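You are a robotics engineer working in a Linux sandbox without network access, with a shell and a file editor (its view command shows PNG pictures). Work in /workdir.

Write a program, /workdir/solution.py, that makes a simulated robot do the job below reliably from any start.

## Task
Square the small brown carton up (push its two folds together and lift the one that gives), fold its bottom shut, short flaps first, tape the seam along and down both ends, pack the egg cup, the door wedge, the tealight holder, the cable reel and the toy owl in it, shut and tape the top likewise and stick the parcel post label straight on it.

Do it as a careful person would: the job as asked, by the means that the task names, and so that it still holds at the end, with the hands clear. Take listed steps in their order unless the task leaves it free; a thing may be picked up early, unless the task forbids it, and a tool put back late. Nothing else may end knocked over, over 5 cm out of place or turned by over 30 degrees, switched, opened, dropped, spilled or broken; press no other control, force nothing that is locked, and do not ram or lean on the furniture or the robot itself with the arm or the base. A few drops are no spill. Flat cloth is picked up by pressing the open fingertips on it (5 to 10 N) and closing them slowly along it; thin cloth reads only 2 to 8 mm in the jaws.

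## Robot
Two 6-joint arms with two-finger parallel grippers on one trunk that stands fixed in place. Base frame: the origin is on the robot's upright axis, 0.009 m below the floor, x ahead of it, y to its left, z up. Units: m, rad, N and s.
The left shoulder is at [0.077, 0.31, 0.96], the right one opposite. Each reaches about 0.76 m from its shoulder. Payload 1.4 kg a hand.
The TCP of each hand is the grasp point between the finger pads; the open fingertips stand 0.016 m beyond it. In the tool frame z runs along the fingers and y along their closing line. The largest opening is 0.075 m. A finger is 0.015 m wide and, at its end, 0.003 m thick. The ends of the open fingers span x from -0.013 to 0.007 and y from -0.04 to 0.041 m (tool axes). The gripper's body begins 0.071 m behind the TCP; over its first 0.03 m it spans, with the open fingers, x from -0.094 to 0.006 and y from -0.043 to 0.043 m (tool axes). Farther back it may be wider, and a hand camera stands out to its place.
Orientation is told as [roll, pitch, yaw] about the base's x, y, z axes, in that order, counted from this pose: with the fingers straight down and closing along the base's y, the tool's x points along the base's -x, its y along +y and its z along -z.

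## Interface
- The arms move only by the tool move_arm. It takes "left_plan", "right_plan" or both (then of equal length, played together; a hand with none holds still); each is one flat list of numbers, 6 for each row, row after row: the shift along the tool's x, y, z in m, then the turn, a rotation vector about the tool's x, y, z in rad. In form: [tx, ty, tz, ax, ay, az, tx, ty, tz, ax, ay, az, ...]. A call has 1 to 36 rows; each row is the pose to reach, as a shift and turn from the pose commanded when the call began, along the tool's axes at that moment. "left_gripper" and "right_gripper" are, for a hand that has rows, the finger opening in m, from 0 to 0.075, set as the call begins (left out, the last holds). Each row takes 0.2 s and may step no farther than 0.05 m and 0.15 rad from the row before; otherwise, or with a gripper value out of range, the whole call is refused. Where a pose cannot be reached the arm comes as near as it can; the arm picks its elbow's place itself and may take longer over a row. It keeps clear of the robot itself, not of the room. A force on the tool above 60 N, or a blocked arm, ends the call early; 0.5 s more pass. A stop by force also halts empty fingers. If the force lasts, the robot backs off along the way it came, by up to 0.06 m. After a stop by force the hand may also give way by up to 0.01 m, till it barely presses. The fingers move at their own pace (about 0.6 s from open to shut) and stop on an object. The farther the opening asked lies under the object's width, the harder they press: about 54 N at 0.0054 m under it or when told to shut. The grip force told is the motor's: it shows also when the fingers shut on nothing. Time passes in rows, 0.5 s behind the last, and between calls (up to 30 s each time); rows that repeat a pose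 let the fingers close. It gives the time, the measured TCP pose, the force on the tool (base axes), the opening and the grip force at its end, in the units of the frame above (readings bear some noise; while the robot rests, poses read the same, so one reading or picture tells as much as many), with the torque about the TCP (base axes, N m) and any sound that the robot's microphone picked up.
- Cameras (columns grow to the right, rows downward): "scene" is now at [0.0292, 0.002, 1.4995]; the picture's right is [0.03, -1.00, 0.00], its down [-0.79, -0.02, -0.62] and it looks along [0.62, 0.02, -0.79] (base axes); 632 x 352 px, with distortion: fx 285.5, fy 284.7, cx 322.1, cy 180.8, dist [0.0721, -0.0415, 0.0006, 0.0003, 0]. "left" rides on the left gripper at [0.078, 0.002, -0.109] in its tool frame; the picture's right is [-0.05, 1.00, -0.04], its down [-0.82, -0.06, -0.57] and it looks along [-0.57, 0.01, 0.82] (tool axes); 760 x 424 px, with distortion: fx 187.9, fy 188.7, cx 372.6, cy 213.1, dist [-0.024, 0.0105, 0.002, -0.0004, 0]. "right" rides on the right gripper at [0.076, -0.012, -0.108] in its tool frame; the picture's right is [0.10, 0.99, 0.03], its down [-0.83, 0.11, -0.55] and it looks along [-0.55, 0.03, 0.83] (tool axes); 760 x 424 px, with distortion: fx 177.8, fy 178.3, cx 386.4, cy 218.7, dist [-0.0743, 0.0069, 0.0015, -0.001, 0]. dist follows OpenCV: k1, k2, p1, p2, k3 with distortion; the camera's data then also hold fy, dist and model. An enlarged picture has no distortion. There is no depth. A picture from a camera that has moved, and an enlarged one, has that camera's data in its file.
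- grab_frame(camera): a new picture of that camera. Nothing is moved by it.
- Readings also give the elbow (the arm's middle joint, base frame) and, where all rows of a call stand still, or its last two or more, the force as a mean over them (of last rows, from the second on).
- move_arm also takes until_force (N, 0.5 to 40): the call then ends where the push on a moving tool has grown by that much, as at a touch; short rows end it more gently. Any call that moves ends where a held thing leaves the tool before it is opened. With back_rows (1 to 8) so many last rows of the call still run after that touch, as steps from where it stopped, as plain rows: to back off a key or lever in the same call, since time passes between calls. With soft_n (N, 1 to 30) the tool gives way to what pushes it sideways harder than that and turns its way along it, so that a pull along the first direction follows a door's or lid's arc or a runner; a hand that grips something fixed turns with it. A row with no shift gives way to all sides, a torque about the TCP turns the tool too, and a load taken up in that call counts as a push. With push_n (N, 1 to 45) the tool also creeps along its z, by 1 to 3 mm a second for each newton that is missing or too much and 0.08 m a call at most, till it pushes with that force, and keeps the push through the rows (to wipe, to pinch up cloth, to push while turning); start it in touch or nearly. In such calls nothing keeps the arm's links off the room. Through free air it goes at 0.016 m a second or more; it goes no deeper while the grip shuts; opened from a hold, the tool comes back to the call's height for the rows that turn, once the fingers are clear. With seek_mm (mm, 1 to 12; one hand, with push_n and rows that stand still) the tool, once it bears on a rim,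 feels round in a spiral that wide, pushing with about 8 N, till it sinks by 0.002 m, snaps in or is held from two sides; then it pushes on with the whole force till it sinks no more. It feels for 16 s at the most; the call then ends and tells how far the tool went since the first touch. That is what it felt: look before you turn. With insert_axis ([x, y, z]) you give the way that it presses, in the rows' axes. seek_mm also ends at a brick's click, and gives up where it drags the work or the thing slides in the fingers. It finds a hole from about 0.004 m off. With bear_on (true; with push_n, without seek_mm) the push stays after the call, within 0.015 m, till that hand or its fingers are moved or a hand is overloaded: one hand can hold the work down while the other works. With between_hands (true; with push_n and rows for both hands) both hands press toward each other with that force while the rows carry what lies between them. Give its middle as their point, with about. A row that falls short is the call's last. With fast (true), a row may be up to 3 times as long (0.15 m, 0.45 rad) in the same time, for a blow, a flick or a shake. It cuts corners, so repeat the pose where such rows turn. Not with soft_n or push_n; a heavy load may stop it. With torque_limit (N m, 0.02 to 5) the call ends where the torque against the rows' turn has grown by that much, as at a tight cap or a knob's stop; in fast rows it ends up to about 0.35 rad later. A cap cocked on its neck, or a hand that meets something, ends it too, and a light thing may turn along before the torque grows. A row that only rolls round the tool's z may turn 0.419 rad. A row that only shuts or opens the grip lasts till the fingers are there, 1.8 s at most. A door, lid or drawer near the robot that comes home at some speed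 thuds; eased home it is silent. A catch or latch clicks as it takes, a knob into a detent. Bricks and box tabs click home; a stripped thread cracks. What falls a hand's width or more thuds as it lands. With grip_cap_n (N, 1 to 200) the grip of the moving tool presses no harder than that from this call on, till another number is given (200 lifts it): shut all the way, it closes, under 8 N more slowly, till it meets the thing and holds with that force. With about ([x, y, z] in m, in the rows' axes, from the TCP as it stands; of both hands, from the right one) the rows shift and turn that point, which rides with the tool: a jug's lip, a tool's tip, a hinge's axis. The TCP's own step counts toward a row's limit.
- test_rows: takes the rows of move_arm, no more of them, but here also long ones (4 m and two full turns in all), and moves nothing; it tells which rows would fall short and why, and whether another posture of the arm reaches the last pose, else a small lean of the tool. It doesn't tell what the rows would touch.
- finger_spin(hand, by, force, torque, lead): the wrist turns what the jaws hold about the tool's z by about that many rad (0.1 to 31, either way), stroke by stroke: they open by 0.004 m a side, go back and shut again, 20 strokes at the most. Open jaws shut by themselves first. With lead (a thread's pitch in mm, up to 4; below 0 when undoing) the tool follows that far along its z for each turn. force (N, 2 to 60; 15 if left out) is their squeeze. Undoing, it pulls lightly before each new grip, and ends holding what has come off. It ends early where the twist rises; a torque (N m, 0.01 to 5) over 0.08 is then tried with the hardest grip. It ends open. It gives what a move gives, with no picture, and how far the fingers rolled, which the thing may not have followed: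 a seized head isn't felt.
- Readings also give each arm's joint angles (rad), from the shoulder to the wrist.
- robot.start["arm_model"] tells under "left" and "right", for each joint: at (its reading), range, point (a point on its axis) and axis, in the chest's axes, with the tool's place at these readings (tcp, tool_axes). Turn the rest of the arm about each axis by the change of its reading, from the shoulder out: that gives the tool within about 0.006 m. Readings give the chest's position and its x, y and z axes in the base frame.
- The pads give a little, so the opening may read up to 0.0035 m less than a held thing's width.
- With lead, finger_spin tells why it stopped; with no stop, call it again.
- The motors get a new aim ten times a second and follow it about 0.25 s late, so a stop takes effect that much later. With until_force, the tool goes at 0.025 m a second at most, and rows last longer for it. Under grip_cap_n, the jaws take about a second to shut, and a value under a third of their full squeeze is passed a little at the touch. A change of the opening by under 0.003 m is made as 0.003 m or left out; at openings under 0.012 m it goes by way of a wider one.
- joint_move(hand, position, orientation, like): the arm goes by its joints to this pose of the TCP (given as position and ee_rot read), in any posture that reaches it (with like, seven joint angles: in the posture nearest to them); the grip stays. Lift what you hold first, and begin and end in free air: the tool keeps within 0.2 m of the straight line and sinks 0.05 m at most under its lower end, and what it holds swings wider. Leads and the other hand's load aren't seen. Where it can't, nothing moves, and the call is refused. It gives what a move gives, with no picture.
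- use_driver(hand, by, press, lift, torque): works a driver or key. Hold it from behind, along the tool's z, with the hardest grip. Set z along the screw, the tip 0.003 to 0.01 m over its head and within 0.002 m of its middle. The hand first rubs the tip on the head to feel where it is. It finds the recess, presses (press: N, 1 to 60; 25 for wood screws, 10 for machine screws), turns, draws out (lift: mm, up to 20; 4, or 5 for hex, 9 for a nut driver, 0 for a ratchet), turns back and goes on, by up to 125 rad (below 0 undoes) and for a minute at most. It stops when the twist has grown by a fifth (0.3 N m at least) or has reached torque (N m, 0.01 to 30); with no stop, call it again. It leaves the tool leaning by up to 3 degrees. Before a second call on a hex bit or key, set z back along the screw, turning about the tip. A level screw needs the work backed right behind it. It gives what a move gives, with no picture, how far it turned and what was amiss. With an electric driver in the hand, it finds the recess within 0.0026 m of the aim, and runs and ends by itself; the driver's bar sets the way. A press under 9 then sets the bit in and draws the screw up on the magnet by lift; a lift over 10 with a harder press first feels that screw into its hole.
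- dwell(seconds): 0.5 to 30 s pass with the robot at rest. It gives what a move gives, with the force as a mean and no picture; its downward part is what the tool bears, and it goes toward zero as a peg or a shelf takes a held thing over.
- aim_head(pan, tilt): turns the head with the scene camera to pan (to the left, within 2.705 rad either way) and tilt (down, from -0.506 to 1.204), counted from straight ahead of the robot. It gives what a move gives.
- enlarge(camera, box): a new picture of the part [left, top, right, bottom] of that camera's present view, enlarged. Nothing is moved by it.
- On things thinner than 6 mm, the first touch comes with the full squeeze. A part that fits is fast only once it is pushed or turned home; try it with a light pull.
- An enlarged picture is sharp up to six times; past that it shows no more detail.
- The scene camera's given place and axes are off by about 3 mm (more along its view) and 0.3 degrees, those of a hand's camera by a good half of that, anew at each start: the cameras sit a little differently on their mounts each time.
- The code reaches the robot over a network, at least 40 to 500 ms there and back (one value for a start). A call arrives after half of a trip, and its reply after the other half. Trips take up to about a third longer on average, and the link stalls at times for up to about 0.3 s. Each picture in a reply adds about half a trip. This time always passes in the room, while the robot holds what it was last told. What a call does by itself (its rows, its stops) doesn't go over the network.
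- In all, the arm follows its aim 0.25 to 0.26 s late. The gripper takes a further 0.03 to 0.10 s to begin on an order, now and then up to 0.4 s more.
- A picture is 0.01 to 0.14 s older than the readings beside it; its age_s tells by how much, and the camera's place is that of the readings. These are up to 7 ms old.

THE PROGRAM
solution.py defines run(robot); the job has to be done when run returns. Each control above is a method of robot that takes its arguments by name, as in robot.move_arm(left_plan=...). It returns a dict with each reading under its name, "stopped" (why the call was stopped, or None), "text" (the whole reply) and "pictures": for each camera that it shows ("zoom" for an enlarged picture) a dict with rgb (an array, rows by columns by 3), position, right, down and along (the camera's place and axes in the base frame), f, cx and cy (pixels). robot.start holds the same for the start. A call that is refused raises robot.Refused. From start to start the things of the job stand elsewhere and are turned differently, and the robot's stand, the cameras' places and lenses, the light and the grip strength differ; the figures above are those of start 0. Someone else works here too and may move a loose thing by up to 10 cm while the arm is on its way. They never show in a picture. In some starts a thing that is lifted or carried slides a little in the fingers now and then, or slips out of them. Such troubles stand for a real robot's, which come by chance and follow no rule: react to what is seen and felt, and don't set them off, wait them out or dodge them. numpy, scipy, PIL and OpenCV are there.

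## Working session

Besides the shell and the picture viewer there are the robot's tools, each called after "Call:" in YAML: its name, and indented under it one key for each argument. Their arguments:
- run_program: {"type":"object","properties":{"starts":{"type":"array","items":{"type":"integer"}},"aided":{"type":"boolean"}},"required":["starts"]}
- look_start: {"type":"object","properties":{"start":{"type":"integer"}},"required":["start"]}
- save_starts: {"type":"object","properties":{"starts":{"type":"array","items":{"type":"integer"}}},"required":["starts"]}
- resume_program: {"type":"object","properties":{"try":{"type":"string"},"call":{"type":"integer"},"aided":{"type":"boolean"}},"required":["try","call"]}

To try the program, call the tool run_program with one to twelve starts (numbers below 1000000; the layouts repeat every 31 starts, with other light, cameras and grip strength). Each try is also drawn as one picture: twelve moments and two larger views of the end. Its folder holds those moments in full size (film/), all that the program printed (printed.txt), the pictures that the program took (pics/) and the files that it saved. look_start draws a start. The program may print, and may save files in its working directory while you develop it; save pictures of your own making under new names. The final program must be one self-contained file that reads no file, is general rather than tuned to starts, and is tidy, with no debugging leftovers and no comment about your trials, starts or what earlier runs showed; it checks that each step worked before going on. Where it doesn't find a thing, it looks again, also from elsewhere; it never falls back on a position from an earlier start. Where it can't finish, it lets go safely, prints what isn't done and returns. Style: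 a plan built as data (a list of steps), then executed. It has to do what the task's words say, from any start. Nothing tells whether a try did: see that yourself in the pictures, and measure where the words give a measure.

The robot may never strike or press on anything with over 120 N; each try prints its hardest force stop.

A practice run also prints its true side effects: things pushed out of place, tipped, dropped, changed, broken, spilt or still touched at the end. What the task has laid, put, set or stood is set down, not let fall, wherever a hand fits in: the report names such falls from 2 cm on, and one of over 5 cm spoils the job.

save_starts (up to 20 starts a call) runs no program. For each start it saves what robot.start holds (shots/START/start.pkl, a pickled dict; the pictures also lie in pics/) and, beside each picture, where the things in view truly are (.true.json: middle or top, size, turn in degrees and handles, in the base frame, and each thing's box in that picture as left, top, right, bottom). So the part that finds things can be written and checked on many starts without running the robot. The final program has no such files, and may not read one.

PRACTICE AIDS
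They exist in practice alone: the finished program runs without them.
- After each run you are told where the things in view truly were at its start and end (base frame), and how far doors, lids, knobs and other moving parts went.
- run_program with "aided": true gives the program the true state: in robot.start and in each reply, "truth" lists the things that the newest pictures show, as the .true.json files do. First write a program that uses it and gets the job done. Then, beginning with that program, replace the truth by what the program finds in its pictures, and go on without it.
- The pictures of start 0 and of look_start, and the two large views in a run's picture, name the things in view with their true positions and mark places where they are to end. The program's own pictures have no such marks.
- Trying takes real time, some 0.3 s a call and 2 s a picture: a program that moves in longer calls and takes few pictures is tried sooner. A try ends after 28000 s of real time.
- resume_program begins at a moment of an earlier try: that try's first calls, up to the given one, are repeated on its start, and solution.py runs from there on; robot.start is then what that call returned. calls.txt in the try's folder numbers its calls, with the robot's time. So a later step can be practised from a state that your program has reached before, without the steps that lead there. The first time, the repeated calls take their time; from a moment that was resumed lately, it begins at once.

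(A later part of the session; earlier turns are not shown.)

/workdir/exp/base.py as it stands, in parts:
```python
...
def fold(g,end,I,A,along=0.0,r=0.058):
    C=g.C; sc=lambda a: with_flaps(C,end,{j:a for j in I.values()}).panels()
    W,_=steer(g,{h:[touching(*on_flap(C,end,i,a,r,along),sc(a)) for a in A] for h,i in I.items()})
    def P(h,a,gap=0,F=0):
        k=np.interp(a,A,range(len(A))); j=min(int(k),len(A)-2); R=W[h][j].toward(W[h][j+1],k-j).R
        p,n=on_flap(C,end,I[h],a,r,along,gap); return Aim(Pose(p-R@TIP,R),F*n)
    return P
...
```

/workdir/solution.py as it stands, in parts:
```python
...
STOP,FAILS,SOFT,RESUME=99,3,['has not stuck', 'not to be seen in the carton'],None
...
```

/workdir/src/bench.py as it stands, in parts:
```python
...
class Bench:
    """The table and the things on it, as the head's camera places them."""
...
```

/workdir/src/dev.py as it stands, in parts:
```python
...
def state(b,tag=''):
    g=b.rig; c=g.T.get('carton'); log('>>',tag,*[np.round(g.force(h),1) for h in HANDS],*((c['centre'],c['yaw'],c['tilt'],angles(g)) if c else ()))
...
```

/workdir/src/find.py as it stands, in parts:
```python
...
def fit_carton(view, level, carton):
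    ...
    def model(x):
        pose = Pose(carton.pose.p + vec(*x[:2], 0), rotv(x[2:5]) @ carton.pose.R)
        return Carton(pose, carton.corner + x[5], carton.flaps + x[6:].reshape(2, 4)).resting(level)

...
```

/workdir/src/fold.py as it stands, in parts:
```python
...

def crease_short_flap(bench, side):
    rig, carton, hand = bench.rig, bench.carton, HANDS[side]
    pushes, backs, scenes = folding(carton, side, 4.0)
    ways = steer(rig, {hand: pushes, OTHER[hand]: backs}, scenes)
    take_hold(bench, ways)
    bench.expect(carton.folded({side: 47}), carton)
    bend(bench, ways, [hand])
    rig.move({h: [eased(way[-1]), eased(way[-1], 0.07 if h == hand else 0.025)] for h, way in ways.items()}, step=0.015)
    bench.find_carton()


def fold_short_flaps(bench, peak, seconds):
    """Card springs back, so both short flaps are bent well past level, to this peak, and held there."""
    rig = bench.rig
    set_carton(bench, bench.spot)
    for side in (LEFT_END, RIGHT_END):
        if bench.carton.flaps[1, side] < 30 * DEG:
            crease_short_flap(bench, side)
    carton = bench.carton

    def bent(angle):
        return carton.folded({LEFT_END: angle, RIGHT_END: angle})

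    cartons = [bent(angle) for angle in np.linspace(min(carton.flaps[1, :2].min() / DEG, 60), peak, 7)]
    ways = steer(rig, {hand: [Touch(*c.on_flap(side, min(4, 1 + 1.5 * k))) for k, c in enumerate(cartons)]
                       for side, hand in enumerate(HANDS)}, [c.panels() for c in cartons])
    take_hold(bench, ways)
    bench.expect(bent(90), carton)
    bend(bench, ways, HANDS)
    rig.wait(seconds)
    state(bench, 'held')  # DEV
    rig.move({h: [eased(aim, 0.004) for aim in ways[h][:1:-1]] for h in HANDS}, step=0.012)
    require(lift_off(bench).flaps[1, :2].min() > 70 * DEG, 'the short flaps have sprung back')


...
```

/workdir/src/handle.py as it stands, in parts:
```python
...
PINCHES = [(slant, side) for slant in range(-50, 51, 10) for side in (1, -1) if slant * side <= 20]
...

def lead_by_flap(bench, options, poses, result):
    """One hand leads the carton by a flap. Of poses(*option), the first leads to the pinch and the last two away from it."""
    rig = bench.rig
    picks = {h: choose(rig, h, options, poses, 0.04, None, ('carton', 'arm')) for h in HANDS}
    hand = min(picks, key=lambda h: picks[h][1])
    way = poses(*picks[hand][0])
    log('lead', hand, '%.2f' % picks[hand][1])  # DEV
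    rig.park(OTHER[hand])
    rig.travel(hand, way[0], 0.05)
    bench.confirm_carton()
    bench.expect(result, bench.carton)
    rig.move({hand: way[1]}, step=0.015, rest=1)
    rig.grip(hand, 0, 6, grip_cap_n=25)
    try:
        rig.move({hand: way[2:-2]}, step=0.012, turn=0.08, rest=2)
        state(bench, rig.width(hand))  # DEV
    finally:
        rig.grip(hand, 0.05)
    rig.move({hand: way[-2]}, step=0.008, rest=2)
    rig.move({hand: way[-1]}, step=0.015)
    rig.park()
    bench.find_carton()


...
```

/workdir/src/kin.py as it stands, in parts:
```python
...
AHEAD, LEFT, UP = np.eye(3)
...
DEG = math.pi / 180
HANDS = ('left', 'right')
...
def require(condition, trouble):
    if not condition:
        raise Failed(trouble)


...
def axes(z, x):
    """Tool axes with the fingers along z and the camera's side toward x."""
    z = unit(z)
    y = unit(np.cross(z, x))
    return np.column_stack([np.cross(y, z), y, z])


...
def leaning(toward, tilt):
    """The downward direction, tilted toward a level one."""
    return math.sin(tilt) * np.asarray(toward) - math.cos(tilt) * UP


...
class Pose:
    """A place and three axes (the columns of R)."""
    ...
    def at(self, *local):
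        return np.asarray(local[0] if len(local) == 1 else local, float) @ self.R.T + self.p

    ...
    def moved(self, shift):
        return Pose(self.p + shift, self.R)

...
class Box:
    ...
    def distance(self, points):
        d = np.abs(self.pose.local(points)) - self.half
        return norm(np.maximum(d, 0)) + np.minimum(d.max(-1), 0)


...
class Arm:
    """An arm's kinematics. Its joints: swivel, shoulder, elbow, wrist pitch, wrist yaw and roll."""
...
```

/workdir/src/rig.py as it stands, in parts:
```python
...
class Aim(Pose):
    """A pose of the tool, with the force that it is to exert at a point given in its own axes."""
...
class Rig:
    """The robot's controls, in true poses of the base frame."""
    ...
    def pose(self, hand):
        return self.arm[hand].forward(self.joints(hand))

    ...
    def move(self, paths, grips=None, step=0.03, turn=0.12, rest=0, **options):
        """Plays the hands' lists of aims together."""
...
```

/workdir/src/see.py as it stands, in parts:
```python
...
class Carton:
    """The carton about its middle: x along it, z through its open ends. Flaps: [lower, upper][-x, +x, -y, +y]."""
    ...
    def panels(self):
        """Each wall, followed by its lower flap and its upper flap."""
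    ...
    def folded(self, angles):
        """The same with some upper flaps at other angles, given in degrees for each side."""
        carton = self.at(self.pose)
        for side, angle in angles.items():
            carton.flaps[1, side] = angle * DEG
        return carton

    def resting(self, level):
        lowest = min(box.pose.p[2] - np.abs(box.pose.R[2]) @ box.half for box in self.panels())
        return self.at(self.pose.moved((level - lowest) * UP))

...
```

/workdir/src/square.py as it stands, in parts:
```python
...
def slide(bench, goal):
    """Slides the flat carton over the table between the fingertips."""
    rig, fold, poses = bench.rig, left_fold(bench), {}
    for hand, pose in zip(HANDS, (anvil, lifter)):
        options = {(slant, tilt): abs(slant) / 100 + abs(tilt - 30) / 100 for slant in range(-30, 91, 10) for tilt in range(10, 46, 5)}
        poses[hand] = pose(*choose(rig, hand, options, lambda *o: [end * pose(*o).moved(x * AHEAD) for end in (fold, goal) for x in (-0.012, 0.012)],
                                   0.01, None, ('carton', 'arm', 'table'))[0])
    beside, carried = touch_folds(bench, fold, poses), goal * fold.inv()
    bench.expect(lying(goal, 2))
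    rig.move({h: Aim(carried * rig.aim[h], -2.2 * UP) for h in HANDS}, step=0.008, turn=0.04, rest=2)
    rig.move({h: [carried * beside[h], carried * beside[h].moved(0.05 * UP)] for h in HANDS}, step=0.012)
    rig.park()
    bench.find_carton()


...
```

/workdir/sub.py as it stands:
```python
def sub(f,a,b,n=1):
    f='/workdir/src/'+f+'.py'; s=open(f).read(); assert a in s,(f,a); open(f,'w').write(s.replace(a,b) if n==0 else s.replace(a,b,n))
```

```bash
cd /workdir && cat > tmp/e.py <<'E'
from sub import sub
sub('find', "carton.flaps + x[6:].reshape(2, 4)).resting(level)", "carton.flaps + x[6:].reshape(2, 4))")
sub('handle', '''def lead_by_flap(bench, options, poses, result):''', '''def lead_by_flap(bench, options, poses, result, scenes=None):''')
sub('handle', "poses, 0.04, None, ('carton', 'arm'))", "poses, 0.04, scenes, ('carton', 'arm'))")
s=open('src/fold.py').read()
a=s.index('def crease_short_flap'); b=s.index('def fold_short_flaps')
s=s[:a]+'''def crease_short_flap(bench, flap):
    """Pinches a short flap and rolls it inward, bearing down; a push from the side would shear or tip the carton."""
    carton, index = bench.carton, 3 * flap + 2
    first, others = carton.flaps[1, flap] / DEG, [box for k, box in enumerate(carton.panels()) if k != index]
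    stages = ((first, 0.075, 0), (first, 0.02, 0), (first + 2, 0.02, 4), (30, 0.02, 4), (60, 0.02, 4), (30, 0.02, 0), (30, 0.02, 0), (30, 0.08, 0))
    boards = [carton.folded({flap: angle}).panels()[index].pose for angle, _, _ in stages]

    def poses(offset, slant, side):
        turn = axes(leaning(AHEAD, slant * DEG), side * AHEAD)
        return [Aim(board * Pose([side * offset, 0, height], turn), -down * UP) for board, (_, height, down) in zip(boards, stages)]

    lead_by_flap(bench, {(offset, slant, side): abs(slant) / 100 + 4 * abs(offset) for offset in (-0.03, -0.01, 0.01, 0.03, 0.045)
                         for slant, side in PINCHES}, poses, carton.folded({flap: 27}), [others] * len(stages))
    require(bench.carton.flaps[1, flap] > 15 * DEG, 'a short flap has not creased')


'''+s[b:]
s=s.replace("if bench.carton.flaps[1, side] < 30 * DEG:","if bench.carton.flaps[1, side] < 15 * DEG:")
open('src/fold.py','w').write(s)
sub('square', '''    rig.move({h: Aim(carried * rig.aim[h], -2.2 * UP) for h in HANDS}, step=0.008, turn=0.04, rest=2)
''', '''    holds = {h: (fold * poses[h]).moved((rig.pose(h).p[2] - rig.aim[h].p[2] + 0.001) * UP) for h in HANDS}
    rig.move({h: [Aim(holds[h], force * fold.R[:, 0])] * 3 + [Aim(carried * holds[h], force * goal.R[:, 0])]
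              for h, force in zip(HANDS, (5, -5))}, step=0.008, turn=0.04, rest=2)
    state(bench, [np.round((rig.pose(h).p - rig.aim[h].p) * 1000) for h in HANDS])  # DEV
''')
E
python3 - <<'E'
import sys; sys.path.insert(0,'/workdir'); exec(open('/workdir/tmp/e.py').read())
E
grep -n "class Pose" -A48 src/kin.py; cat dry; cat src/fake.py | head -60
```

```text
96:class Pose:
97-    """A place and three axes (the columns of R)."""
98-
99-    def __init__(self, p, R=None):
100-        self.p = np.array(p, float)
101-        self.R = np.eye(3) if R is None else np.array(R, float)
102-
103-    def __mul__(self, other):
104-        return Pose(self.p + self.R @ other.p, self.R @ other.R)
105-
106-    def inv(self):
107-        return Pose(-self.R.T @ self.p, self.R.T)
108-
109-    def at(self, *local):
110-        return np.asarray(local[0] if len(local) == 1 else local, float) @ self.R.T + self.p
111-
112-    def local(self, points):
113-        return (np.asarray(points, float) - self.p) @ self.R
114-
115-    def moved(self, shift):
116-        return Pose(self.p + shift, self.R)
117-
118-    def back(self, distance):
119-        return Pose(self.p - distance * self.R[:, 2], self.R)
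120-
121-    def turned(self, axis, angle, about=None):
122-        R = rot(axis, angle)
123-        about = self.p if about is None else about
124-        return Pose(about + R @ (self.p - about), R @ self.R)
125-
126-    def toward(self, other, share):
127-        return Pose(self.p + share * (other.p - self.p), rotv(share * rlog(other.R @ self.R.T)) @ self.R)
128-
129-    def angle_to(self, other):
130-        return float(norm(rlog(other.R @ self.R.T)))
131-
132-
133-class Box:
134-    """A block, given by the pose of its middle and its half sizes."""
135-    SIGNS = np.array(list(itertools.product((-1, 1), repeat=3)), float)
136-
137-    def __init__(self, pose, half):
138-        self.pose, self.half = pose, np.array(half, float)
139-
140-    def corners(self):
141-        return self.pose.at(self.SIGNS * self.half)
142-
143-    def distance(self, points):
144-        d = np.abs(self.pose.local(points)) - self.half
#!/bin/bash
# [LIM=steer limit CL=choice limit] dry [starts]: kinematic dry runs of solution.py; lists costly choices and failures
export OMP_NUM_THREADS=1 OPENBLAS_NUM_THREADS=1
S=${@:-$(seq 0 30)}
echo $S | tr ' ' '\n' | xargs -P2 -I{} sh -c 'rm -f /workdir/tmp/fake{}/log.txt; python3 /workdir/src/fake.py {} 2>&1 | tail -4 | cut -c1-150 > /workdir/tmp/dry{}.txt'
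python3 - $S <<'P'
import sys,re,os
for s in sys.argv[1:]:
    last=open(f'tmp/dry{s}.txt').read().strip().split('\n')[-1]; out=[]; step=''
    if 'no data' in last: continue
    for l in open(f'tmp/fake{s}/log.txt'):
        l=re.sub(r'np.float64|\| -?180.0 -?0.0','',l.strip()); l=re.sub(r'(\.\d\d)\d+',r'\1',l); l=re.sub(r' +',' ',l)
        m=re.match(r'choose (?!grip_for).*?\] ([\d.]+)|squaring.* ([\d.]+)$|label plan \(+([\d.]+)',l)
        if l.startswith('====='): step=' '.join(l.split()[1:5])
        elif m and float(m.group(m.lastindex))>float(os.environ.get('CL',1.5)): out.append(l.replace('choose ',''))
        elif l.startswith('steer') and float(l.split()[1])>float(os.environ.get('LIM',20)) or re.search('^XXXXX|Error|^SOFT',l): out.append(step+': '+l)
    print(last.split(' sim')[0] if not out and ' sim' in last else last,*[chr(10)+'  '+o[:150] for o in list(dict.fromkeys(out))[:6]])
P
"""dry run of solution.py (dev build) with a kinematic stand-in: python3 src/fake.py START  (survey pictures of run 053, or checkpoint of RESUME)"""
import sys,os,runpy,pickle,glob,time,copy
sys.path.insert(0,'/workdir/src')
from tools import *
S=sys.argv[1]
class Fake:
    class Refused(Exception): pass
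    def __init__(s):
        s.start=start(int(S)%31); s.now=dict(s.start,truth=[],text='clock',stopped=None,pictures={})
    def put(s,h,p):
        q=ARM[h].inverse([p])[0][0]; d=ARM[h].side
        s.now[h+'_position']=list(p.p); s.now[h+'_ee_rot']=list(to_rpy(p.R)); s.now[h+'_joint angles']=[d*q[0],q[1],0,q[2],q[3],math.pi/2-d*q[4],-d*q[5]]
    def __getattr__(s,name):
        def f(**k):
            if name in('grab_frame','enlarge'): return dict(text='',pictures={'zoom' if name=='enlarge' else k['camera']:s.start['pictures'][k['camera']]})
            if name=='aim_head' and k['pan']>2: return
            rig=sys._getframe(1).f_locals['self']; s.now=dict(rig.now,truth=[],text='clock',stopped=None,pictures={})
            if name=='joint_move': s.put(k['hand'],Pose(k['position'],from_rpy(k['orientation'])))
            if name=='dwell': s.now['clock']+=k['seconds']
            if name=='move_arm':
                fr=sys._getframe(1); st={}
                while fr: st[fr.f_code.co_name]=fr; fr=fr.f_back
                for h in HANDS:
                    if h+'_plan' in k:
                        a=rig.arm[h]; s.put(h,ARM[h].forward(a.inverse([st['move'].f_locals['last'][h]])[0][0]-rig.offset[h])); n=len(k[h+'_plan'])/30
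                        if h+'_gripper' in k: s.now[h+'_gripper_width']=k[h+'_gripper'] or (st['take_up'].f_locals['width'] if 'take_up' in st else 0)
                s.now['clock']=round(s.now['clock']+n+.7,1)
            return s.now
        return f
os.makedirs('/workdir/tmp/fake'+S,exist_ok=True); os.chdir('/workdir/tmp/fake'+S)
G=runpy.run_path('/workdir/solution.py'); g=G['run'].__globals__; B=g['Bench']; W={'taped':-LEFT}
cks=sorted(f for f in glob.glob('/workdir/runs/*/ck_1?.pkl') if int(f.split('/')[3][:3])>=54 and int(f.split('start')[1].split('/')[0])%31==int(S)%31)
if cks and not g['RESUME']: g['RESUME']=(cks[-1].split('/')[3],int(cks[-1].split('ck_')[1][:-4]))
vs=None if g['RESUME'] or not os.path.exists('/workdir/runs/053_start'+S) or S=='23' else views('053_start'+S)
_look=g['Rig'].look
g['Rig'].look=lambda r,c,box=None: vs[0] if c=='scene' and vs else _look(r,c)
def view_of(b,p,half): W['b']=b; b.view=vs[{.8:5,.42:1,.3:2,.22:3,.35:4}.get(half,1)] if vs else 1; return b.view
B.view_of=view_of
if not vs and not g['RESUME']: print(S,'no data'); sys.exit()
def stub(name,f):
    real=g[name]; g[name]=lambda *a,**k: real(*a,**k) if W['b'].index==0 else f(W['b'],*a,**k)
stub('see_carton',lambda b,*a: b.shapes[0]); stub('see_gun',lambda b,*a: b.gun); stub('see_item',lambda b,v,l,n,f: b.items[n])
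stub('see_label',lambda b,v,l,h,*a: b.carton.lid() if a else None if 'label' in b.load.values() else b.label)
g['fit_arm']=lambda *a:(np.zeros(15),1); g['compare']=lambda *a:0; g['true_item']=lambda *a:0
g['taped_share']=lambda v,l,p,a: 1.0*((p.mean(0)-W['b'].carton.pose.p)@W['taped']>0)
def wrapf(name,f):
    real=g[name]
    def w(*a,**k): r=real(*a,**k); x=f(*a,**k); return r if x is None else x
    g[name]=w
wrapf('shove',lambda b,s,t: W.update(taped=rot(UP,t)@W['taped'])); wrapf('lay_strip',lambda b: W.update(taped=b.carton.pose.R[:,0])); wrapf('is_packed',lambda *a: True)
r=Fake(); t=time.time(); G['run'](r); print(S,'sim %.0f s, cpu %.0f s'%(r.now['clock'],time.time()-t))
```

```bash
cd /workdir && ./mk FAILS=3 STOP=8 && CL=0.8 LIM=5 ./dry 3 12 6 0 9 2
```

```text
3 sim 433 s, cpu 7 s 
  lead_by_flap r [0.01, -20.0, 1.0] 2.37 [0.2 0. 0. 0. 2. 0. 0. 0. ] 
  lead_by_flap r [0.03, 20.0, -1.0] 3.17 [0. 0. 0. 0.1 2.7 0.1 0.1 0.1] 
  fold the short bottom: steer 5.5 l 0,0,0,0,1,4,10 r 1,0,0,0,1,4,10
12 sim 465 s, cpu 8 s 
  square_up r [30, 35] 2.32 [1.8 0. 0. ] 
  lead_by_flap r [0.03, -10.0, 1.0] 2.28 [1. 0. 0. 0. 1.9 0. 0. 0. ] 
  lead_by_flap r [0.03, 20.0, -1.0] 3.09 [0. 0. 0. 0.1 2.7 0.1 0.1 0. ] 
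  fold the short bottom: steer 5.6 l 0,0,0,0,1,4,12 r 2,0,0,0,1,4,10
6 sim 435 s, cpu 8 s 
  slide l [20, 15] 0.87 
  square_up r [20, 35] 0.85 
  lead_by_flap r [0.03, -10.0, 1.0] 2.29 [1.2 0. 0. 0. 1.9 0. 0. 0. ] 
  lead_by_flap r [0.03, 20.0, -1.0] 3.12 [0. 0. 0. 0.1 2.7 0.1 0.1 0. ] 
  fold the short bottom: steer 5.4 l 0,0,0,0,1,4,10 r 1,0,0,0,1,4,10
0 sim 481 s, cpu 9 s 
  squaring [0.50 -0.03 0.74 97.9] [0.48 -0.09 0.74 90.0] 0.95 
  gun_place r [0.5, -0.56, -98.0] 6.59 [0.4 0.4 0.4 1. ] 
  move_gun r [40, 8, -1] 0.86 
  slide l [50, 20] 2.73 [1.9 0.8 0. 0. ] 
  gun_place r [0.5, -0.54, -90.0] 2.59 [1.1 1.1 0.1 0.5] 
  lead_by_flap r [-0.01, -30.0, 1.0] 3.17 [0.3 0. 0. 0. 2.7 0. 0. 0. ]
9 sim 468 s, cpu 10 s 
  squaring [0.35 -0.17 0.74 102.5] [0.41 -0.21 0.74 83.0] 2.22 
  gun_place r [0.34, -0.72, -122.0] 0.98 
  move_gun r [20, -8, 1] 1.02 [0.1 0.3 0.2 0.2] 
  square_up r [60, 35] 2.74 [1.9 0. 0. ] 
  lead_by_flap r [25, 70, 20, 1] 2.42 [1.8 0.7 0. 0. 0. 0. 0. 0.1] 
  lead_by_flap r [0.03, -10.0, 1.0] 2.25 [0.3 0. 0. 0. 1.9 0. 0. 0. ]
2 sim 424 s, cpu 9 s 
  lead_by_flap r [0.03, -10.0, 1.0] 2.27 [0.8 0. 0. 0. 1.9 0. 0. 0. ] 
  lead_by_flap r [0.03, 20.0, -1.0] 3.09 [0. 0. 0. 0.1 2.7 0.1 0.1 0. ] 
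  fold the short bottom: steer 5.4 l 0,0,0,0,1,4,10 r 2,0,0,0,1,4,10
```

```bash
cd /workdir && grep -n "FINGER =\|HAND =" -A2 src/kin.py; cat > tmp/q.py <<'E'
import sys; sys.path.insert(0,'src')
from tools import *
A=Arm('right'); c=Carton(Pose([0,0,0]),90*DEG)
finger=A.FINGER+[0,0.001,0,0]; L=np.vstack([finger,finger*[1,-1,1,1],A.HAND])
others=[b for k,b in enumerate(c.panels()) if k!=2]
for hgt in(.02,.028):
 for ang in (40,45,50,55,60):
  out=[]
  for off in np.arange(-.03,.061,.01):
    for sl in range(-40,21,10):
      P=c.folded({0:ang}).panels()[2].pose*Pose([off,0,hgt],axes(leaning(AHEAD,sl*DEG),AHEAD))
      g=np.min([b.distance(P.at(L[:,:3])) for b in others],0)-L[:,3]
      out.append((round(g.min(),3),round(off,2),sl,g.argmin()))
  print(hgt,ang,sorted(out)[::-1][:3])
E
python3 tmp/q.py
```

```text
161:    FINGER = np.array([[0, .002, .011, .006], [-.004, .003, -.001, .009], [-.001, .006, -.018, .010],
162-                       [-.018, .005, -.014, .010], [-.005, .009, -.036, .013], [-.033, .008, -.03, .012],
163-                       [-.008, .014, -.058, .016], [-.048, .012, -.048, .014], [-.072, .014, -.066, .016]])
164:    HAND = np.array([[x, y, -.088, .02] for x in (-.008, -.043, -.078) for y in (-.027, 0, .027)] +
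165-                    [[-.044, 0, -.12, .032], [-.044, 0, -.166, .045], [.015, 0, -.125, .012],
166-                     [.045, 0, -.125, .012], [.085, 0, -.122, .028]])
0.02 40 [(np.float64(0.024), np.float64(0.01), -20, np.int64(18)), (np.float64(0.021), np.float64(0.03), -10, np.int64(18)), (np.float64(0.021), np.float64(0.02), -10, np.int64(24))]
0.02 45 [(np.float64(0.023), np.float64(0.01), -20, np.int64(18)), (np.float64(0.018), np.float64(0.03), -10, np.int64(18)), (np.float64(0.018), np.float64(0.0), -30, np.int64(18))]
0.02 50 [(np.float64(0.018), np.float64(0.03), -10, np.int64(18)), (np.float64(0.017), np.float64(0.04), 0, np.int64(24)), (np.float64(0.017), np.float64(0.01), -20, np.int64(30))]
0.02 55 [(np.float64(0.014), np.float64(0.04), 0, np.int64(30)), (np.float64(0.013), np.float64(0.05), 10, np.int64(24)), (np.float64(0.013), np.float64(0.05), 0, np.int64(18))]
0.02 60 [(np.float64(0.003), np.float64(0.06), 10, np.int64(28)), (np.float64(0.003), np.float64(0.05), 10, np.int64(28)), (np.float64(0.002), np.float64(0.04), 10, np.int64(31))]
0.028 40 [(np.float64(0.027), np.float64(0.01), -20, np.int64(18)), (np.float64(0.025), np.float64(0.02), -10, np.int64(17)), (np.float64(0.025), np.float64(0.0), -20, np.int64(17))]
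0.028 45 [(np.float64(0.023), np.float64(0.01), -20, np.int64(18)), (np.float64(0.019), np.float64(0.03), -10, np.int64(18)), (np.float64(0.019), np.float64(0.02), -10, np.int64(24))]
0.028 50 [(np.float64(0.021), np.float64(0.01), -20, np.int64(30)), (np.float64(0.018), np.float64(0.03), -10, np.int64(18)), (np.float64(0.017), np.float64(0.04), 0, np.int64(24))]
0.028 55 [(np.float64(0.017), np.float64(0.04), 0, np.int64(24)), (np.float64(0.017), np.float64(0.03), -10, np.int64(29)), (np.float64(0.013), np.float64(0.05), 10, np.int64(24))]
0.028 60 [(np.float64(0.001), np.float64(0.06), 10, np.int64(28)), (np.float64(0.001), np.float64(0.05), 10, np.int64(28)), (np.float64(0.001), np.float64(0.04), 10, np.int64(28))]
```

```bash
cd /workdir && python3 - <<'E'
from sub import sub
sub('fold',"(30, 0.02, 4), (60, 0.02, 4), (30, 0.02, 0), (30, 0.02, 0), (30, 0.08, 0))","(30, 0.02, 4), (55, 0.02, 4), (28, 0.02, 0), (28, 0.02, 0), (28, 0.08, 0))")
sub('fold',"(-0.03, -0.01, 0.01, 0.03, 0.045)","(-0.02, 0, 0.02, 0.04)")
sub('fold',"{flap: 27}","{flap: 25}")
sub('fold',"4 * abs(offset)","2 * abs(offset)")
E
./mk FAILS=2 STOP=12 "SOFT=has not stuck,not to be seen in the carton" RESUME=056_start12:116 && CL=0.8 LIM=5 ./dry 12
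```

```text
12 sim 821 s, cpu 15 s 
  lead_by_flap r [0.02, -20.0, 1.0] 1.13 [0. 0. 0. 0. 0.9 0. 0. 0. ] 
  lead_by_flap r [0.02, 20.0, -1.0] 1.16 [0. 0. 0. 0. 0.9 0. 0. 0. ] 
  fold the short bottom: steer 5.5 l 0,0,0,0,1,4,13 r 2,0,0,0,1,4,11
```

Call:
resume_program:
  try: "056_start12"
  call: 116
  aided: true

```text
start 12: the program ran to its end; ended at 345 s after 1 calls; force stops 0; side effects: none; picture: runs/057_start12/film.png
truly, at the start (base frame, m): small brown carton middle [0.482, -0.196, 0.734], turned -92.0 degrees; egg cup middle [0.453, 0.039, 0.757], turned 60.0 degrees; small brown carton inside top [0.437, -0.195, 0.811], turned -92.0 degrees; door wedge middle [0.616, 0.042, 0.752], turned -98.0 degrees; tealight holder middle [0.532, 0.125, 0.752], turned 60.0 degrees; cable reel middle [0.513, 0.06, 0.749], turned 42.0 degrees; toy owl middle [0.471, 0.114, 0.756], turned -12.0 degrees; parcel post label middle [0.728, -0.091, 0.808], turned -84.0 degrees; small brown carton back bottom flap middle [0.386, -0.342, 0.744], turned to 0.0 degrees (shut 90.0, open 0.0); small brown carton front bottom flap middle [0.393, -0.193, 0.734], turned to 0.0 degrees (shut 90.0, open 0.0); small brown carton left bottom flap middle [0.398, -0.158, 0.741], turned to 0.0 degrees (shut 90.0, open 0.0); small brown carton back wall middle [0.475, -0.346, 0.744], turned to 178.0 degrees (shut 90.0, open 0.0); small brown carton left wall middle [0.483, -0.161, 0.741], turned to 2.0 degrees (shut 90.0, open 0.0); small brown carton back top flap middle [0.564, -0.35, 0.744], turned to 0.0 degrees (shut 90.0, open 0.0); small brown carton front top flap middle [0.57, -0.2, 0.734], turned to 0.0 degrees (shut 90.0, open 0.0); small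 brown carton left top flap middle [0.568, -0.165, 0.741], turned to 0.0 degrees (shut 90.0, open 0.0)
truly, at the end (base frame, m): small brown carton middle [0.313, -0.174, 0.859], turned -95.0 degrees; egg cup middle [0.453, 0.039, 0.757], turned 60.0 degrees; small brown carton inside top [0.389, -0.181, 0.904], turned -95.0 degrees; door wedge middle [0.616, 0.042, 0.752], turned -98.0 degrees; tealight holder middle [0.532, 0.125, 0.752], turned 60.0 degrees; cable reel middle [0.513, 0.06, 0.749], turned 42.0 degrees; toy owl middle [0.471, 0.114, 0.756], turned -12.0 degrees; parcel post label middle [0.728, -0.091, 0.808], turned -84.0 degrees; small brown carton right bottom flap middle [0.379, -0.295, 0.944], turned to -0.0 degrees (shut 90.0, open 0.0); small brown carton right wall middle [0.379, -0.295, 0.859], turned to 87.7 degrees (shut 90.0, open 0.0); small brown carton front bottom flap middle [0.313, -0.174, 0.948], turned to 0.1 degrees (shut 90.0, open 0.0); small brown carton right top flap middle [0.379, -0.295, 0.774], turned to 0.1 degrees (shut 90.0, open 0.0); blue tape gun middle [0.378, -0.723, 0.762], turned -121.0 degrees
truly, parts that move: small brown carton back bottom flap turns from 90 (shut) to 0 (open) degrees: 0 at the start, -16.7 to 0.1 on the way, -2.7 at the end; small brown carton front bottom flap turns from 90 (shut) to 0 (open) degrees: 0 at the start, 0 to 0.1 on the way, 0.1 at the end; small brown carton left bottom flap turns from 90 (shut) to 0 (open) degrees: 0 at the start, -0.1 to 0 on the way, -0.1 at the end; small brown carton back wall turns from 90 (shut) to 0 (open) degrees: 178 at the start, 45 to 178 on the way, 92.3 at the end; small brown carton left wall turns from 90 (shut) to 0 (open) degrees: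 2 at the start, 2 to 135 on the way, 87.7 at the end; small brown carton back top flap turns from 90 (shut) to 0 (open) degrees: 0 at the start, 0 to 0.1 on the way, 0.1 at the end; small brown carton front top flap turns from 90 (shut) to 0 (open) degrees: 0 at the start, 0 to 1.6 on the way, 0.5 at the end; small brown carton left top flap turns from 90 (shut) to 0 (open) degrees: 0 at the start, 0 to 1 on the way, 0.9 at the end
CRASH
```

```bash
cd /workdir && tail -12 runs/057_start12/log.txt | cut -c1-200; cat mk
```

```text
Traceback (most recent call last):
  File "solution.py", line 2373, in run
    try: _run(robot)
         ~~~~^^^^^^^
  File "solution.py", line 2361, in run
    bench = Bench(Rig(robot))
                  ~~~^^^^^^^
  File "solution.py", line 319, in __init__
    self.camera = {h: View(self.now['pictures'][h]) for h in HANDS}
                           ~~~~~~~~~~~~~~~~~~~~^^^
KeyError: 'left'

#!/usr/bin/env python3
"""mk [final] [STOP=n] [FAILS=n] [SOFT=a,b] [RESUME=run:call] [EXTRA=exp/x.py] -> solution.py"""
import sys,re
o=dict(a.split('=',1) for a in sys.argv[1:] if '=' in a); final='final' in sys.argv
parts=['head','kin','rig','see','find','touch','bench']+([] if final else ['dev'])+['handle','square','fold','carry','tape','pack','label','main']
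out=[]
for n in parts:
    out.append(''.join(l for l in open(f'/workdir/src/{n}.py') if '# LOCAL' not in l and not(final and '# DEV' in l)).strip('\n')+'\n')
s=out[0]+'\n\n'.join(out[1:])
if not final:
    r=o.get('RESUME'); r=r and (r.split(':')[0],int(r.split(':')[1]))
    s+='\nSTOP,FAILS,SOFT,RESUME=%s,%s,%r,%r\n'%(o.get('STOP',99),o.get('FAILS',99),[x for x in o.get('SOFT','').split(',') if x],r)
    s+='_run=run\ndef run(robot):\n    try: _run(robot)\n    except SystemExit: pass\n    except Exception:\n        import traceback; log(traceback.format_exc()); print("CRASH")\n    robot.aim_head(pan=2.6,tilt=-.5)\n'
    if 'EXTRA' in o: s+=open(o['EXTRA']).read()
open('/workdir/solution.py','w').write(s); compile(s,'solution.py','exec')
```

```bash
cd /workdir && python3 - <<'E'
s=open('mk').read()
s=s.replace("    s+='\\nSTOP,FAILS","    if r: s=s.replace('Bench(Rig(robot))','Bench(type(\"R\",(),dict(robot=robot)))')\n    s+='\\nSTOP,FAILS")
open('mk','w').write(s)
E
./mk FAILS=2 STOP=12 "SOFT=has not stuck,not to be seen in the carton" RESUME=056_start12:116 && ./dry 12
```

```text
12
```

Call:
resume_program:
  try: "056_start12"
  call: 116
  aided: true

```text
start 12: the program ran to its end; ended at 768 s after 120 calls; force stops 0; side effects: none; picture: runs/058_start12/film.png
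truly, at the start (base frame, m): small brown carton middle [0.482, -0.196, 0.734], turned -92.0 degrees; egg cup middle [0.453, 0.039, 0.757], turned 60.0 degrees; small brown carton inside top [0.437, -0.195, 0.811], turned -92.0 degrees; door wedge middle [0.616, 0.042, 0.752], turned -98.0 degrees; tealight holder middle [0.532, 0.125, 0.752], turned 60.0 degrees; cable reel middle [0.513, 0.06, 0.749], turned 42.0 degrees; toy owl middle [0.471, 0.114, 0.756], turned -12.0 degrees; parcel post label middle [0.728, -0.091, 0.808], turned -84.0 degrees; small brown carton back bottom flap middle [0.386, -0.342, 0.744], turned to 0.0 degrees (shut 90.0, open 0.0); small brown carton front bottom flap middle [0.393, -0.193, 0.734], turned to 0.0 degrees (shut 90.0, open 0.0); small brown carton left bottom flap middle [0.398, -0.158, 0.741], turned to 0.0 degrees (shut 90.0, open 0.0); small brown carton back wall middle [0.475, -0.346, 0.744], turned to 178.0 degrees (shut 90.0, open 0.0); small brown carton left wall middle [0.483, -0.161, 0.741], turned to 2.0 degrees (shut 90.0, open 0.0); small brown carton back top flap middle [0.564, -0.35, 0.744], turned to 0.0 degrees (shut 90.0, open 0.0); small brown carton front top flap middle [0.57, -0.2, 0.734], turned to 0.0 degrees (shut 90.0, open 0.0); small brown carton left top flap middle [0.568, -0.165, 0.741], turned to 0.0 degrees (shut 90.0, open 0.0)
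truly, at the end (base frame, m): small brown carton middle [0.444, -0.167, 0.859], turned -127.0 degrees; egg cup middle [0.453, 0.039, 0.757], turned 60.0 degrees; small brown carton inside top [0.505, -0.214, 0.904], turned -127.0 degrees; door wedge middle [0.616, 0.042, 0.752], turned -98.0 degrees; tealight holder middle [0.532, 0.125, 0.752], turned 60.0 degrees; cable reel middle [0.513, 0.06, 0.749], turned 42.0 degrees; toy owl middle [0.471, 0.114, 0.756], turned -12.0 degrees; parcel post label middle [0.728, -0.091, 0.808], turned -84.0 degrees; small brown carton right wall middle [0.437, -0.303, 0.859], turned to 89.6 degrees (shut 90.0, open 0.0); blue tape gun middle [0.378, -0.723, 0.762], turned -121.0 degrees; small brown carton right bottom flap middle [0.46, -0.273, 0.9], turned to 98.6 degrees (shut 90.0, open 0.0)
truly, parts that move: small brown carton back bottom flap turns from 90 (shut) to 0 (open) degrees: 0 at the start, -2.9 to 90.6 on the way, 53.4 at the end; small brown carton front bottom flap turns from 90 (shut) to 0 (open) degrees: 0 at the start, -2 to 11.2 on the way, 1.5 at the end; small brown carton left bottom flap turns from 90 (shut) to 0 (open) degrees: 0 at the start, -0.1 to 152.8 on the way, 92.9 at the end; small brown carton back wall turns from 90 (shut) to 0 (open) degrees: 178 at the start, 87.6 to 178 on the way, 90.4 at the end; small brown carton left wall turns from 90 (shut) to 0 (open) degrees: 2 at the start, 2 to 92.4 on the way, 89.6 at the end; small brown carton back top flap turns from 90 (shut) to 0 (open) degrees: 0 at the start, -1 to 12.3 on the way, 12.3 at the end; small brown carton front top flap turns from 90 (shut) to 0 (open) degrees: 0 at the start, -3.8 to 0.4 on the way, -0.7 at the end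; small brown carton left top flap turns from 90 (shut) to 0 (open) degrees: 0 at the start, 0 to 0.9 on the way, 0.9 at the end
fold the long bottom flaps: the long flaps have sprung back
fold the long bottom flaps: the long flaps have sprung back
```

```bash
cd /workdir && cat lg; A='lw|.bf' ./lg 058_start12 170 | grep -v '^carton\|^choose' | cut -c1-170 | head -75
```

```text
#!/bin/bash
# lg [run] [width] : the log without plain calls (A=regex keeps these angles, e.g. A=lw or A=.bf)
d=$(ls -d runs/${1:-}* | tail -1); [ -d runs/$1 ] && d=runs/$1; echo $d; grep -v '^#[0-9]* [a-z_]* t=\|^     [lr] \|^viewing' $d/log.txt | sed -E "s/\b(${A:-zzz}):/\1=/g; s/ ?\b[a-z]{2,3}:-?[0-9]+\??//g; s/np.float64|array//g; s/(-?[0-9]+)\.([] ,])/\1\2/g; s/-0\b([] ,])/0\1/g; s/\[ +/[/g; s/\| -?180.0 -?0.0//; s/(0\.[0-9]{3})[0-9]+( |\])/\1\2/g" | tr -s ' ' | cut -c1-${2:-200}
runs/058_start12
===== fold the short bottom flaps attempt 0 call 116 t 341.7 cpu 0
lead right 0.28
>> 0.002 [-0.2 -0.1 1.9] [0.2 -0.4 0 ] [0.329, -0.181, 0.859] -88.0 90 bbf=-2 fbf=0 lbf=0 lw=87 rbf=0
 true [78 -1 0] -88.0 90 bbf=-2 fbf=0 lbf=0 lw=86 rbf=0
lead right 0.98
>> 0.002 [-0.2 -0.1 1.9] [0.2 0.2 0 ] [0.327, -0.186, 0.86] -88.0 90 bbf=-2 fbf=-1 lbf=26 lw=85 rbf=0
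 true [79 -2 0] -88.0 90 bbf=-2 fbf=-1 lbf=22 lw=85 rbf=0
lead right 1.04
>> 0.002 [-0.2 -0.1 1.9] [0.4 -1 -2.6] [0.327, -0.186, 0.859] -87.0 90 bbf=-2 fbf=-1 lbf=22 lw=85 rbf=28
 true [79 -3 0] -87.0 90 bbf=-2 fbf=-1 lbf=22 lw=84 rbf=23
steer 5.4 l 0,0,0,0,1,4,12 r 2,0,0,0,1,4,12
>> 1.1 0.8 gain 1.00 [2 0 1] [-0.2 -1.8 -2.1] [0.1 2.3 -2.6] [0.329, -0.185, 0.859] -86.0 90 bbf=-2 fbf=-1 lbf=42 lw=84 rbf=42
>> 1.1 1.1 gain 1.00 [-2 2 3] [-0.2 -1.8 -2.1] [0.1 2.3 -2.6] [0.329, -0.185, 0.859] -86.0 90 bbf=-2 fbf=-1 lbf=42 lw=84 rbf=42
>> 1.9 1.5 gain 1.00 [1 -1 2] [0 -2.4 -3.3] [-0.1 3.1 -4.4] [0.329, -0.186, 0.859] -86.0 90 bbf=-2 fbf=-2 lbf=55 lw=85 rbf=55
>> 1.9 1.8 gain 1.00 [0 2 2] [0 -2.4 -3.3] [-0.1 3.1 -4.4] [0.329, -0.186, 0.859] -86.0 90 bbf=-2 fbf=-2 lbf=55 lw=85 rbf=55
>> 2.6 2.3 gain 1.10 [0 -4 2] [0.3 -2.8 -5.1] [0.5 3.8 -7.1] [0.329, -0.187, 0.859] -86.0 90 bbf=-2 fbf=-1 lbf=73 lw=87 rbf=70
>> 2.6 2.4 gain 1.10 [0 3 0] [0.3 -2.8 -5.1] [0.5 3.8 -7.1] [0.329, -0.187, 0.859] -86.0 90 bbf=-2 fbf=-1 lbf=73 lw=87 rbf=70
>> 3.4 3.3 gain 1.10 [-1 -7 0] [0.5 -2.8 -5.8] [0.2 2.5 -5.1] [0.33, -0.188, 0.859] -86.0 90 bbf=-2 fbf=-1 lbf=96 lw=87 rbf=92
>> 3.4 3.2 gain 1.10 [1 5 1] [0.5 -2.8 -5.8] [0.2 2.5 -5.1] [0.33, -0.188, 0.859] -86.0 90 bbf=-2 fbf=-1 lbf=96 lw=87 rbf=92
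>> 4.3 4.2 gain 1.10 [-3 1 0] [-0.3 0.2 -4.1] [0.3 0.2 -4.8] [0.33, -0.187, 0.859] -86.0 90 bbf=-2 fbf=-1 lbf=112 lw=87 rbf=112
>> 4.3 4.1 gain 1.10 [1 -2 0] [-0.3 0.2 -4.1] [0.3 0.2 -4.8] [0.33, -0.187, 0.859] -86.0 90 bbf=-2 fbf=-1 lbf=112 lw=87 rbf=112
>> 5.2 5.2 gain 1.10 [1 -1 0] [0.5 0.5 -4.9] [0.2 -1.7 -4 ] [0.33, -0.187, 0.859] -86.0 90 bbf=-2 fbf=-1 lbf=132 lw=87 rbf=129
>> 5.2 4.9 gain 1.10 [1 -1 0] [0.5 0.5 -4.9] [0.2 -1.7 -4 ] [0.33, -0.187, 0.859] -86.0 90 bbf=-2 fbf=-1 lbf=132 lw=87 rbf=129
>> 6.0 6.0 gain 1.21 [1 -6 2] [-0.6 2.6 -0.3] [0 -2.6 -1.6] [0.33, -0.187, 0.859] -86.0 90 bbf=-2 fbf=-1 lbf=152 lw=87 rbf=152
>> 6.0 5.9 gain 1.21 [3 1 -1] [-0.6 2.6 -0.3] [0 -2.6 -1.6] [0.33, -0.187, 0.859] -86.0 90 bbf=-2 fbf=-1 lbf=152 lw=87 rbf=152
>> held [-0.5 2.5 -0.4] [0 -2.6 -1.6] [0.33, -0.187, 0.859] -86.0 90 bbf=-2 fbf=-1 lbf=152 lw=87 rbf=152
 true [78 3 0] -86.0 90 bbf=-2 fbf=-1 lbf=95 lw=87 rbf=95
===== fold the long bottom flaps attempt 0 call 163 t 488.8 cpu 5
steer 3.0 l 1,1,1,1,1,1,1,1,1,1,1,1,1,4 r 1,0,0,0,1,0,0,0,0,0,0,1,0,0
>> 1.1 1.2 gain 1.00 [-1 1 6] [3.2 -0.3 0.3] [-3.5 0.1 -1 ] [0.326, -0.186, 0.859] -87.0 90 bbf=13 fbf=-1 lbf=92 lw=87 rbf=92
>> 2.3 2.9 gain 1.00 [-2 2 1] [4.8 -0.3 0.2] [-5.3 0.2 -0.2] [0.327, -0.186, 0.859] -87.0 89 bbf=35 fbf=-1 lbf=92 lw=87 rbf=92
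>> 4.0 3.4 gain 1.00 [-3 2 2] [4.5 -0.6 -0.2] [-6.8 0.4 -1.9] [0.324, -0.187, 0.859] -90.0 90 bbf=37 fbf=-1 lbf=92 lw=90 rbf=92
>> 4.5 3.8 gain 1.10 [-1 2 0] [4.7 -0.9 -0.6] [-5.7 0.7 -4.2] [0.323, -0.188, 0.859] -92.0 90 bbf=43 fbf=-1 lbf=92 lw=92 rbf=92
>> 4.9 4.2 gain 1.21 [0 1 1] [4.2 -0.8 -0.4] [-4.6 1.1 -6 ] [0.323, -0.188, 0.859] -92.0 90 bbf=53 fbf=-1 lbf=92 lw=92 rbf=92
>> 5.3 4.9 gain 1.33 [-2 0 0] [3.7 -0.7 -0.3] [-4.4 1.1 -5.1] [0.323, -0.188, 0.859] -92.0 90 bbf=67 fbf=-1 lbf=92 lw=92 rbf=92
>> 6.0 5.9 gain 1.46 [-2 0 0] [2.1 -0.4 0 ] [-3.4 1 -5.4] [0.322, -0.188, 0.859] -92.0 90 bbf=87 fbf=-1 lbf=92 lw=92 rbf=92
>> 1.1 0.8 gain 1.00 [0 -2 2] [6 -1.4 -1.8] [-2.6 0.2 -19.8] [0.323, -0.187, 0.859] -93.0 90 bbf=90 fbf=9 lbf=92 lw=92 rbf=92
>> 1.9 1.7 gain 1.00 [2 -3 10] [6.6 -1.1 -2.1] [-4 -0.2 -18.3] [0.335, -0.18, 0.859] -96.0 90 bbf=90 fbf=11 lbf=92 lw=92 rbf=92
>> 2.8 3.4 gain 1.00 [12 -11 10] [5.7 -1.4 -2 ] [-5.4 0 -15.5] [0.353, -0.168, 0.859] -105.0 90 bbf=90 fbf=8 lbf=92 lw=92 rbf=92
>> 4.5 5.9 gain 1.00 [18 -7 5] [7.2 -3 -3.2] [-5.3 1.5 -15.8] [0.374, -0.165, 0.859] -113.0 90 bbf=90 fbf=1 lbf=92 lw=92 rbf=92
>> 6.0 6.0 gain 1.00 [14 -11 56] [4.8 -2.3 -2.5] [-4.4 1.6 -15.3] [0.379, -0.164, 0.859] -115.0 90 bbf=90 fbf=1 lbf=92 lw=92 rbf=92
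 true [63 -43 0] -125.0 90 bbf=53 fbf=0 lbf=92 lw=90 rbf=92
XXXXX the long flaps have sprung back call 188
>> [0.2 -0.7 -2.5] [-0.5 0.4 -3.3] [0.424, -0.18, 0.859] -125.0 90 bbf=53 fbf=0 lbf=92 lw=90 rbf=92
 true [63 -43 0] -125.0 90 bbf=53? fbf=0? lbf=92? lw=90? rbf=92
===== fold the long bottom flaps attempt 1 call 190 t 580.5 cpu 10
steer 0.9 l 1,1,0 r 1,0,1
 true [78 2 0] -87.0 90 bbf=53 fbf=0 lbf=92 lw=87 rbf=92
steer 29.2 l 2,4,7,17,35,27,55 r 1,4,8,17,22,32,28
>> 1.1 1.9 gain 1.00 [6 -7 2] [-0.4 1 0.2] [0.5 0.2 -2.1] [0.34, -0.185, 0.859] -87.0 90 bbf=53 fbf=0 lbf=93 lw=87 rbf=92
>> 1.1 1.3 gain 1.00 [5 -1 -1] [-0.4 1 0.2] [0.5 0.2 -2.1] [0.34, -0.185, 0.859] -87.0 90 bbf=53 fbf=0 lbf=93 lw=87 rbf=92
>> 2.4 3.1 gain 1.00 [-1 -1 0] [1 -2.4 -4.2] [0.8 0.3 -3.5] [0.341, -0.186, 0.859] -87.0 90 bbf=53 fbf=0 lbf=109 lw=87 rbf=103
>> 2.4 2.7 gain 1.00 [5 4 0] [1 -2.4 -4.2] [0.8 0.3 -3.5] [0.341, -0.186, 0.859] -87.0 90 bbf=53 fbf=0 lbf=109 lw=87 rbf=103
>> 3.8 4.3 gain 1.00 [-4 -1 0] [0.1 -0.3 -3.7] [0.5 -0.4 -2.2] [0.34, -0.185, 0.859] -87.0 90 bbf=53 fbf=0 lbf=128 lw=87 rbf=128
>> 3.8 4.3 gain 1.00 [-1 1 0] [0.1 -0.3 -3.7] [0.5 -0.4 -2.2] [0.34, -0.185, 0.859] -87.0 90 bbf=53 fbf=0 lbf=128 lw=87 rbf=128
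>> 5.4 5.7 gain 1.00 [-2 0 -1] [-0.4 2.2 -1.8] [1 -2.1 -3.6] [0.344, -0.185, 0.859] -84.0 90 bbf=65 fbf=0 lbf=149 lw=85 rbf=148
>> 5.4 5.7 gain 1.00 [-2 -1 2] [-0.4 2.2 -1.8] [1 -2.1 -3.6] [0.344, -0.185, 0.859] -84.0 90 bbf=65 fbf=0 lbf=149 lw=85 rbf=148
>> 6.0 5.8 gain 1.00 [-4 1 0] [0.7 1.4 -4 ] [-0.2 -2.2 0.6] [0.345, -0.185, 0.859] -84.0 90 bbf=53 fbf=0 lbf=149 lw=86 rbf=161
>> 6.0 6.0 gain 1.00 [1 5 4] [0.7 1.4 -4 ] [-0.2 -2.2 0.6] [0.345, -0.185, 0.859] -84.0 90 bbf=53 fbf=0 lbf=149 lw=86 rbf=161
>> held [0.7 1.4 -4 ] [-0.4 -2.1 1.2] [0.345, -0.185, 0.859] -84.0 90 bbf=53 fbf=0 lbf=149 lw=86 rbf=161
 true [77 5 0] -85.0 90 bbf=53 fbf=0 lbf=98 lw=87 rbf=99
steer 4.7 l 2,1,2,2,1,1,2,1,1,0,1,1,3,3 r 1,1,2,2,2,1,1,1,2,1,1,2,1,2
>> 1.1 2.7 gain 1.00 [1 2 -1] [2 0.1 0.1] [-1 0.1 -2 ] [0.341, -0.181, 0.859] -91.0 90 bbf=68 fbf=0 lbf=97 lw=87 rbf=98
>> 3.8 5.7 gain 1.00 [2 1 -1] [1.7 -0.3 -0.3] [-1.2 0 -3.5] [0.341, -0.181, 0.859] -91.0 90 bbf=88 fbf=0 lbf=94 lw=87 rbf=98
>> 6.0 6.0 gain 1.00 [0 2 1] [0.9 -0.6 -0.4] [1 1.2 -8.9] [0.342, -0.181, 0.859] -91.0 90 bbf=90 fbf=0 lbf=92 lw=87 rbf=98
>> 1.1 1.1 gain 1.00 [0 -5 1] [4.3 -0.7 -1.4] [-2.2 -0.2 -19.5] [0.342, -0.181, 0.859] -91.0 90 bbf=90 fbf=8 lbf=92 lw=87 rbf=98
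>> 2.2 2.3 gain 1.00 [6 -2 10] [6.2 -0.8 -2.3] [-3.8 -0.8 -17.3] [0.355, -0.176, 0.859] -93.0 90 bbf=90 fbf=10 lbf=92 lw=87 rbf=98
>> 3.4 3.8 gain 1.00 [13 -3 14] [6.2 -0.7 -1.8] [-4.3 -1.1 -17.3] [0.372, -0.168, 0.859] -98.0 91 bbf=90 fbf=8 lbf=92 lw=87 rbf=98
>> 4.9 6.0 gain 1.00 [11 -9 8] [5.7 -1.7 -2 ] [-4.7 -0.5 -16.5] [0.396, -0.159, 0.859] -108.0 91 bbf=90 fbf=1 lbf=92 lw=87 rbf=98
>> 6.0 6.0 gain 1.00 [5 -4 11] [7 -4.1 -6.9] [-4.5 -0.3 -15.9] [0.404, -0.163, 0.859] -108.0 91 bbf=90 fbf=1 lbf=92 lw=87 rbf=98
 true [60 -47 0] -127.0 90 bbf=53 fbf=1 lbf=92 lw=89 rbf=98
XXXXX the long flaps have sprung back call 233
>> [0.1 -0.3 0.5] [-0.2 0 1.3] [0.444, -0.167, 0.859] -127.0 90 bbf=53 fbf=1 lbf=92 lw=89 rbf=98
 true [60 -47 0] -127.0 90 bbf=53? fbf=1? lbf=92? lw=89? rbf=98
```

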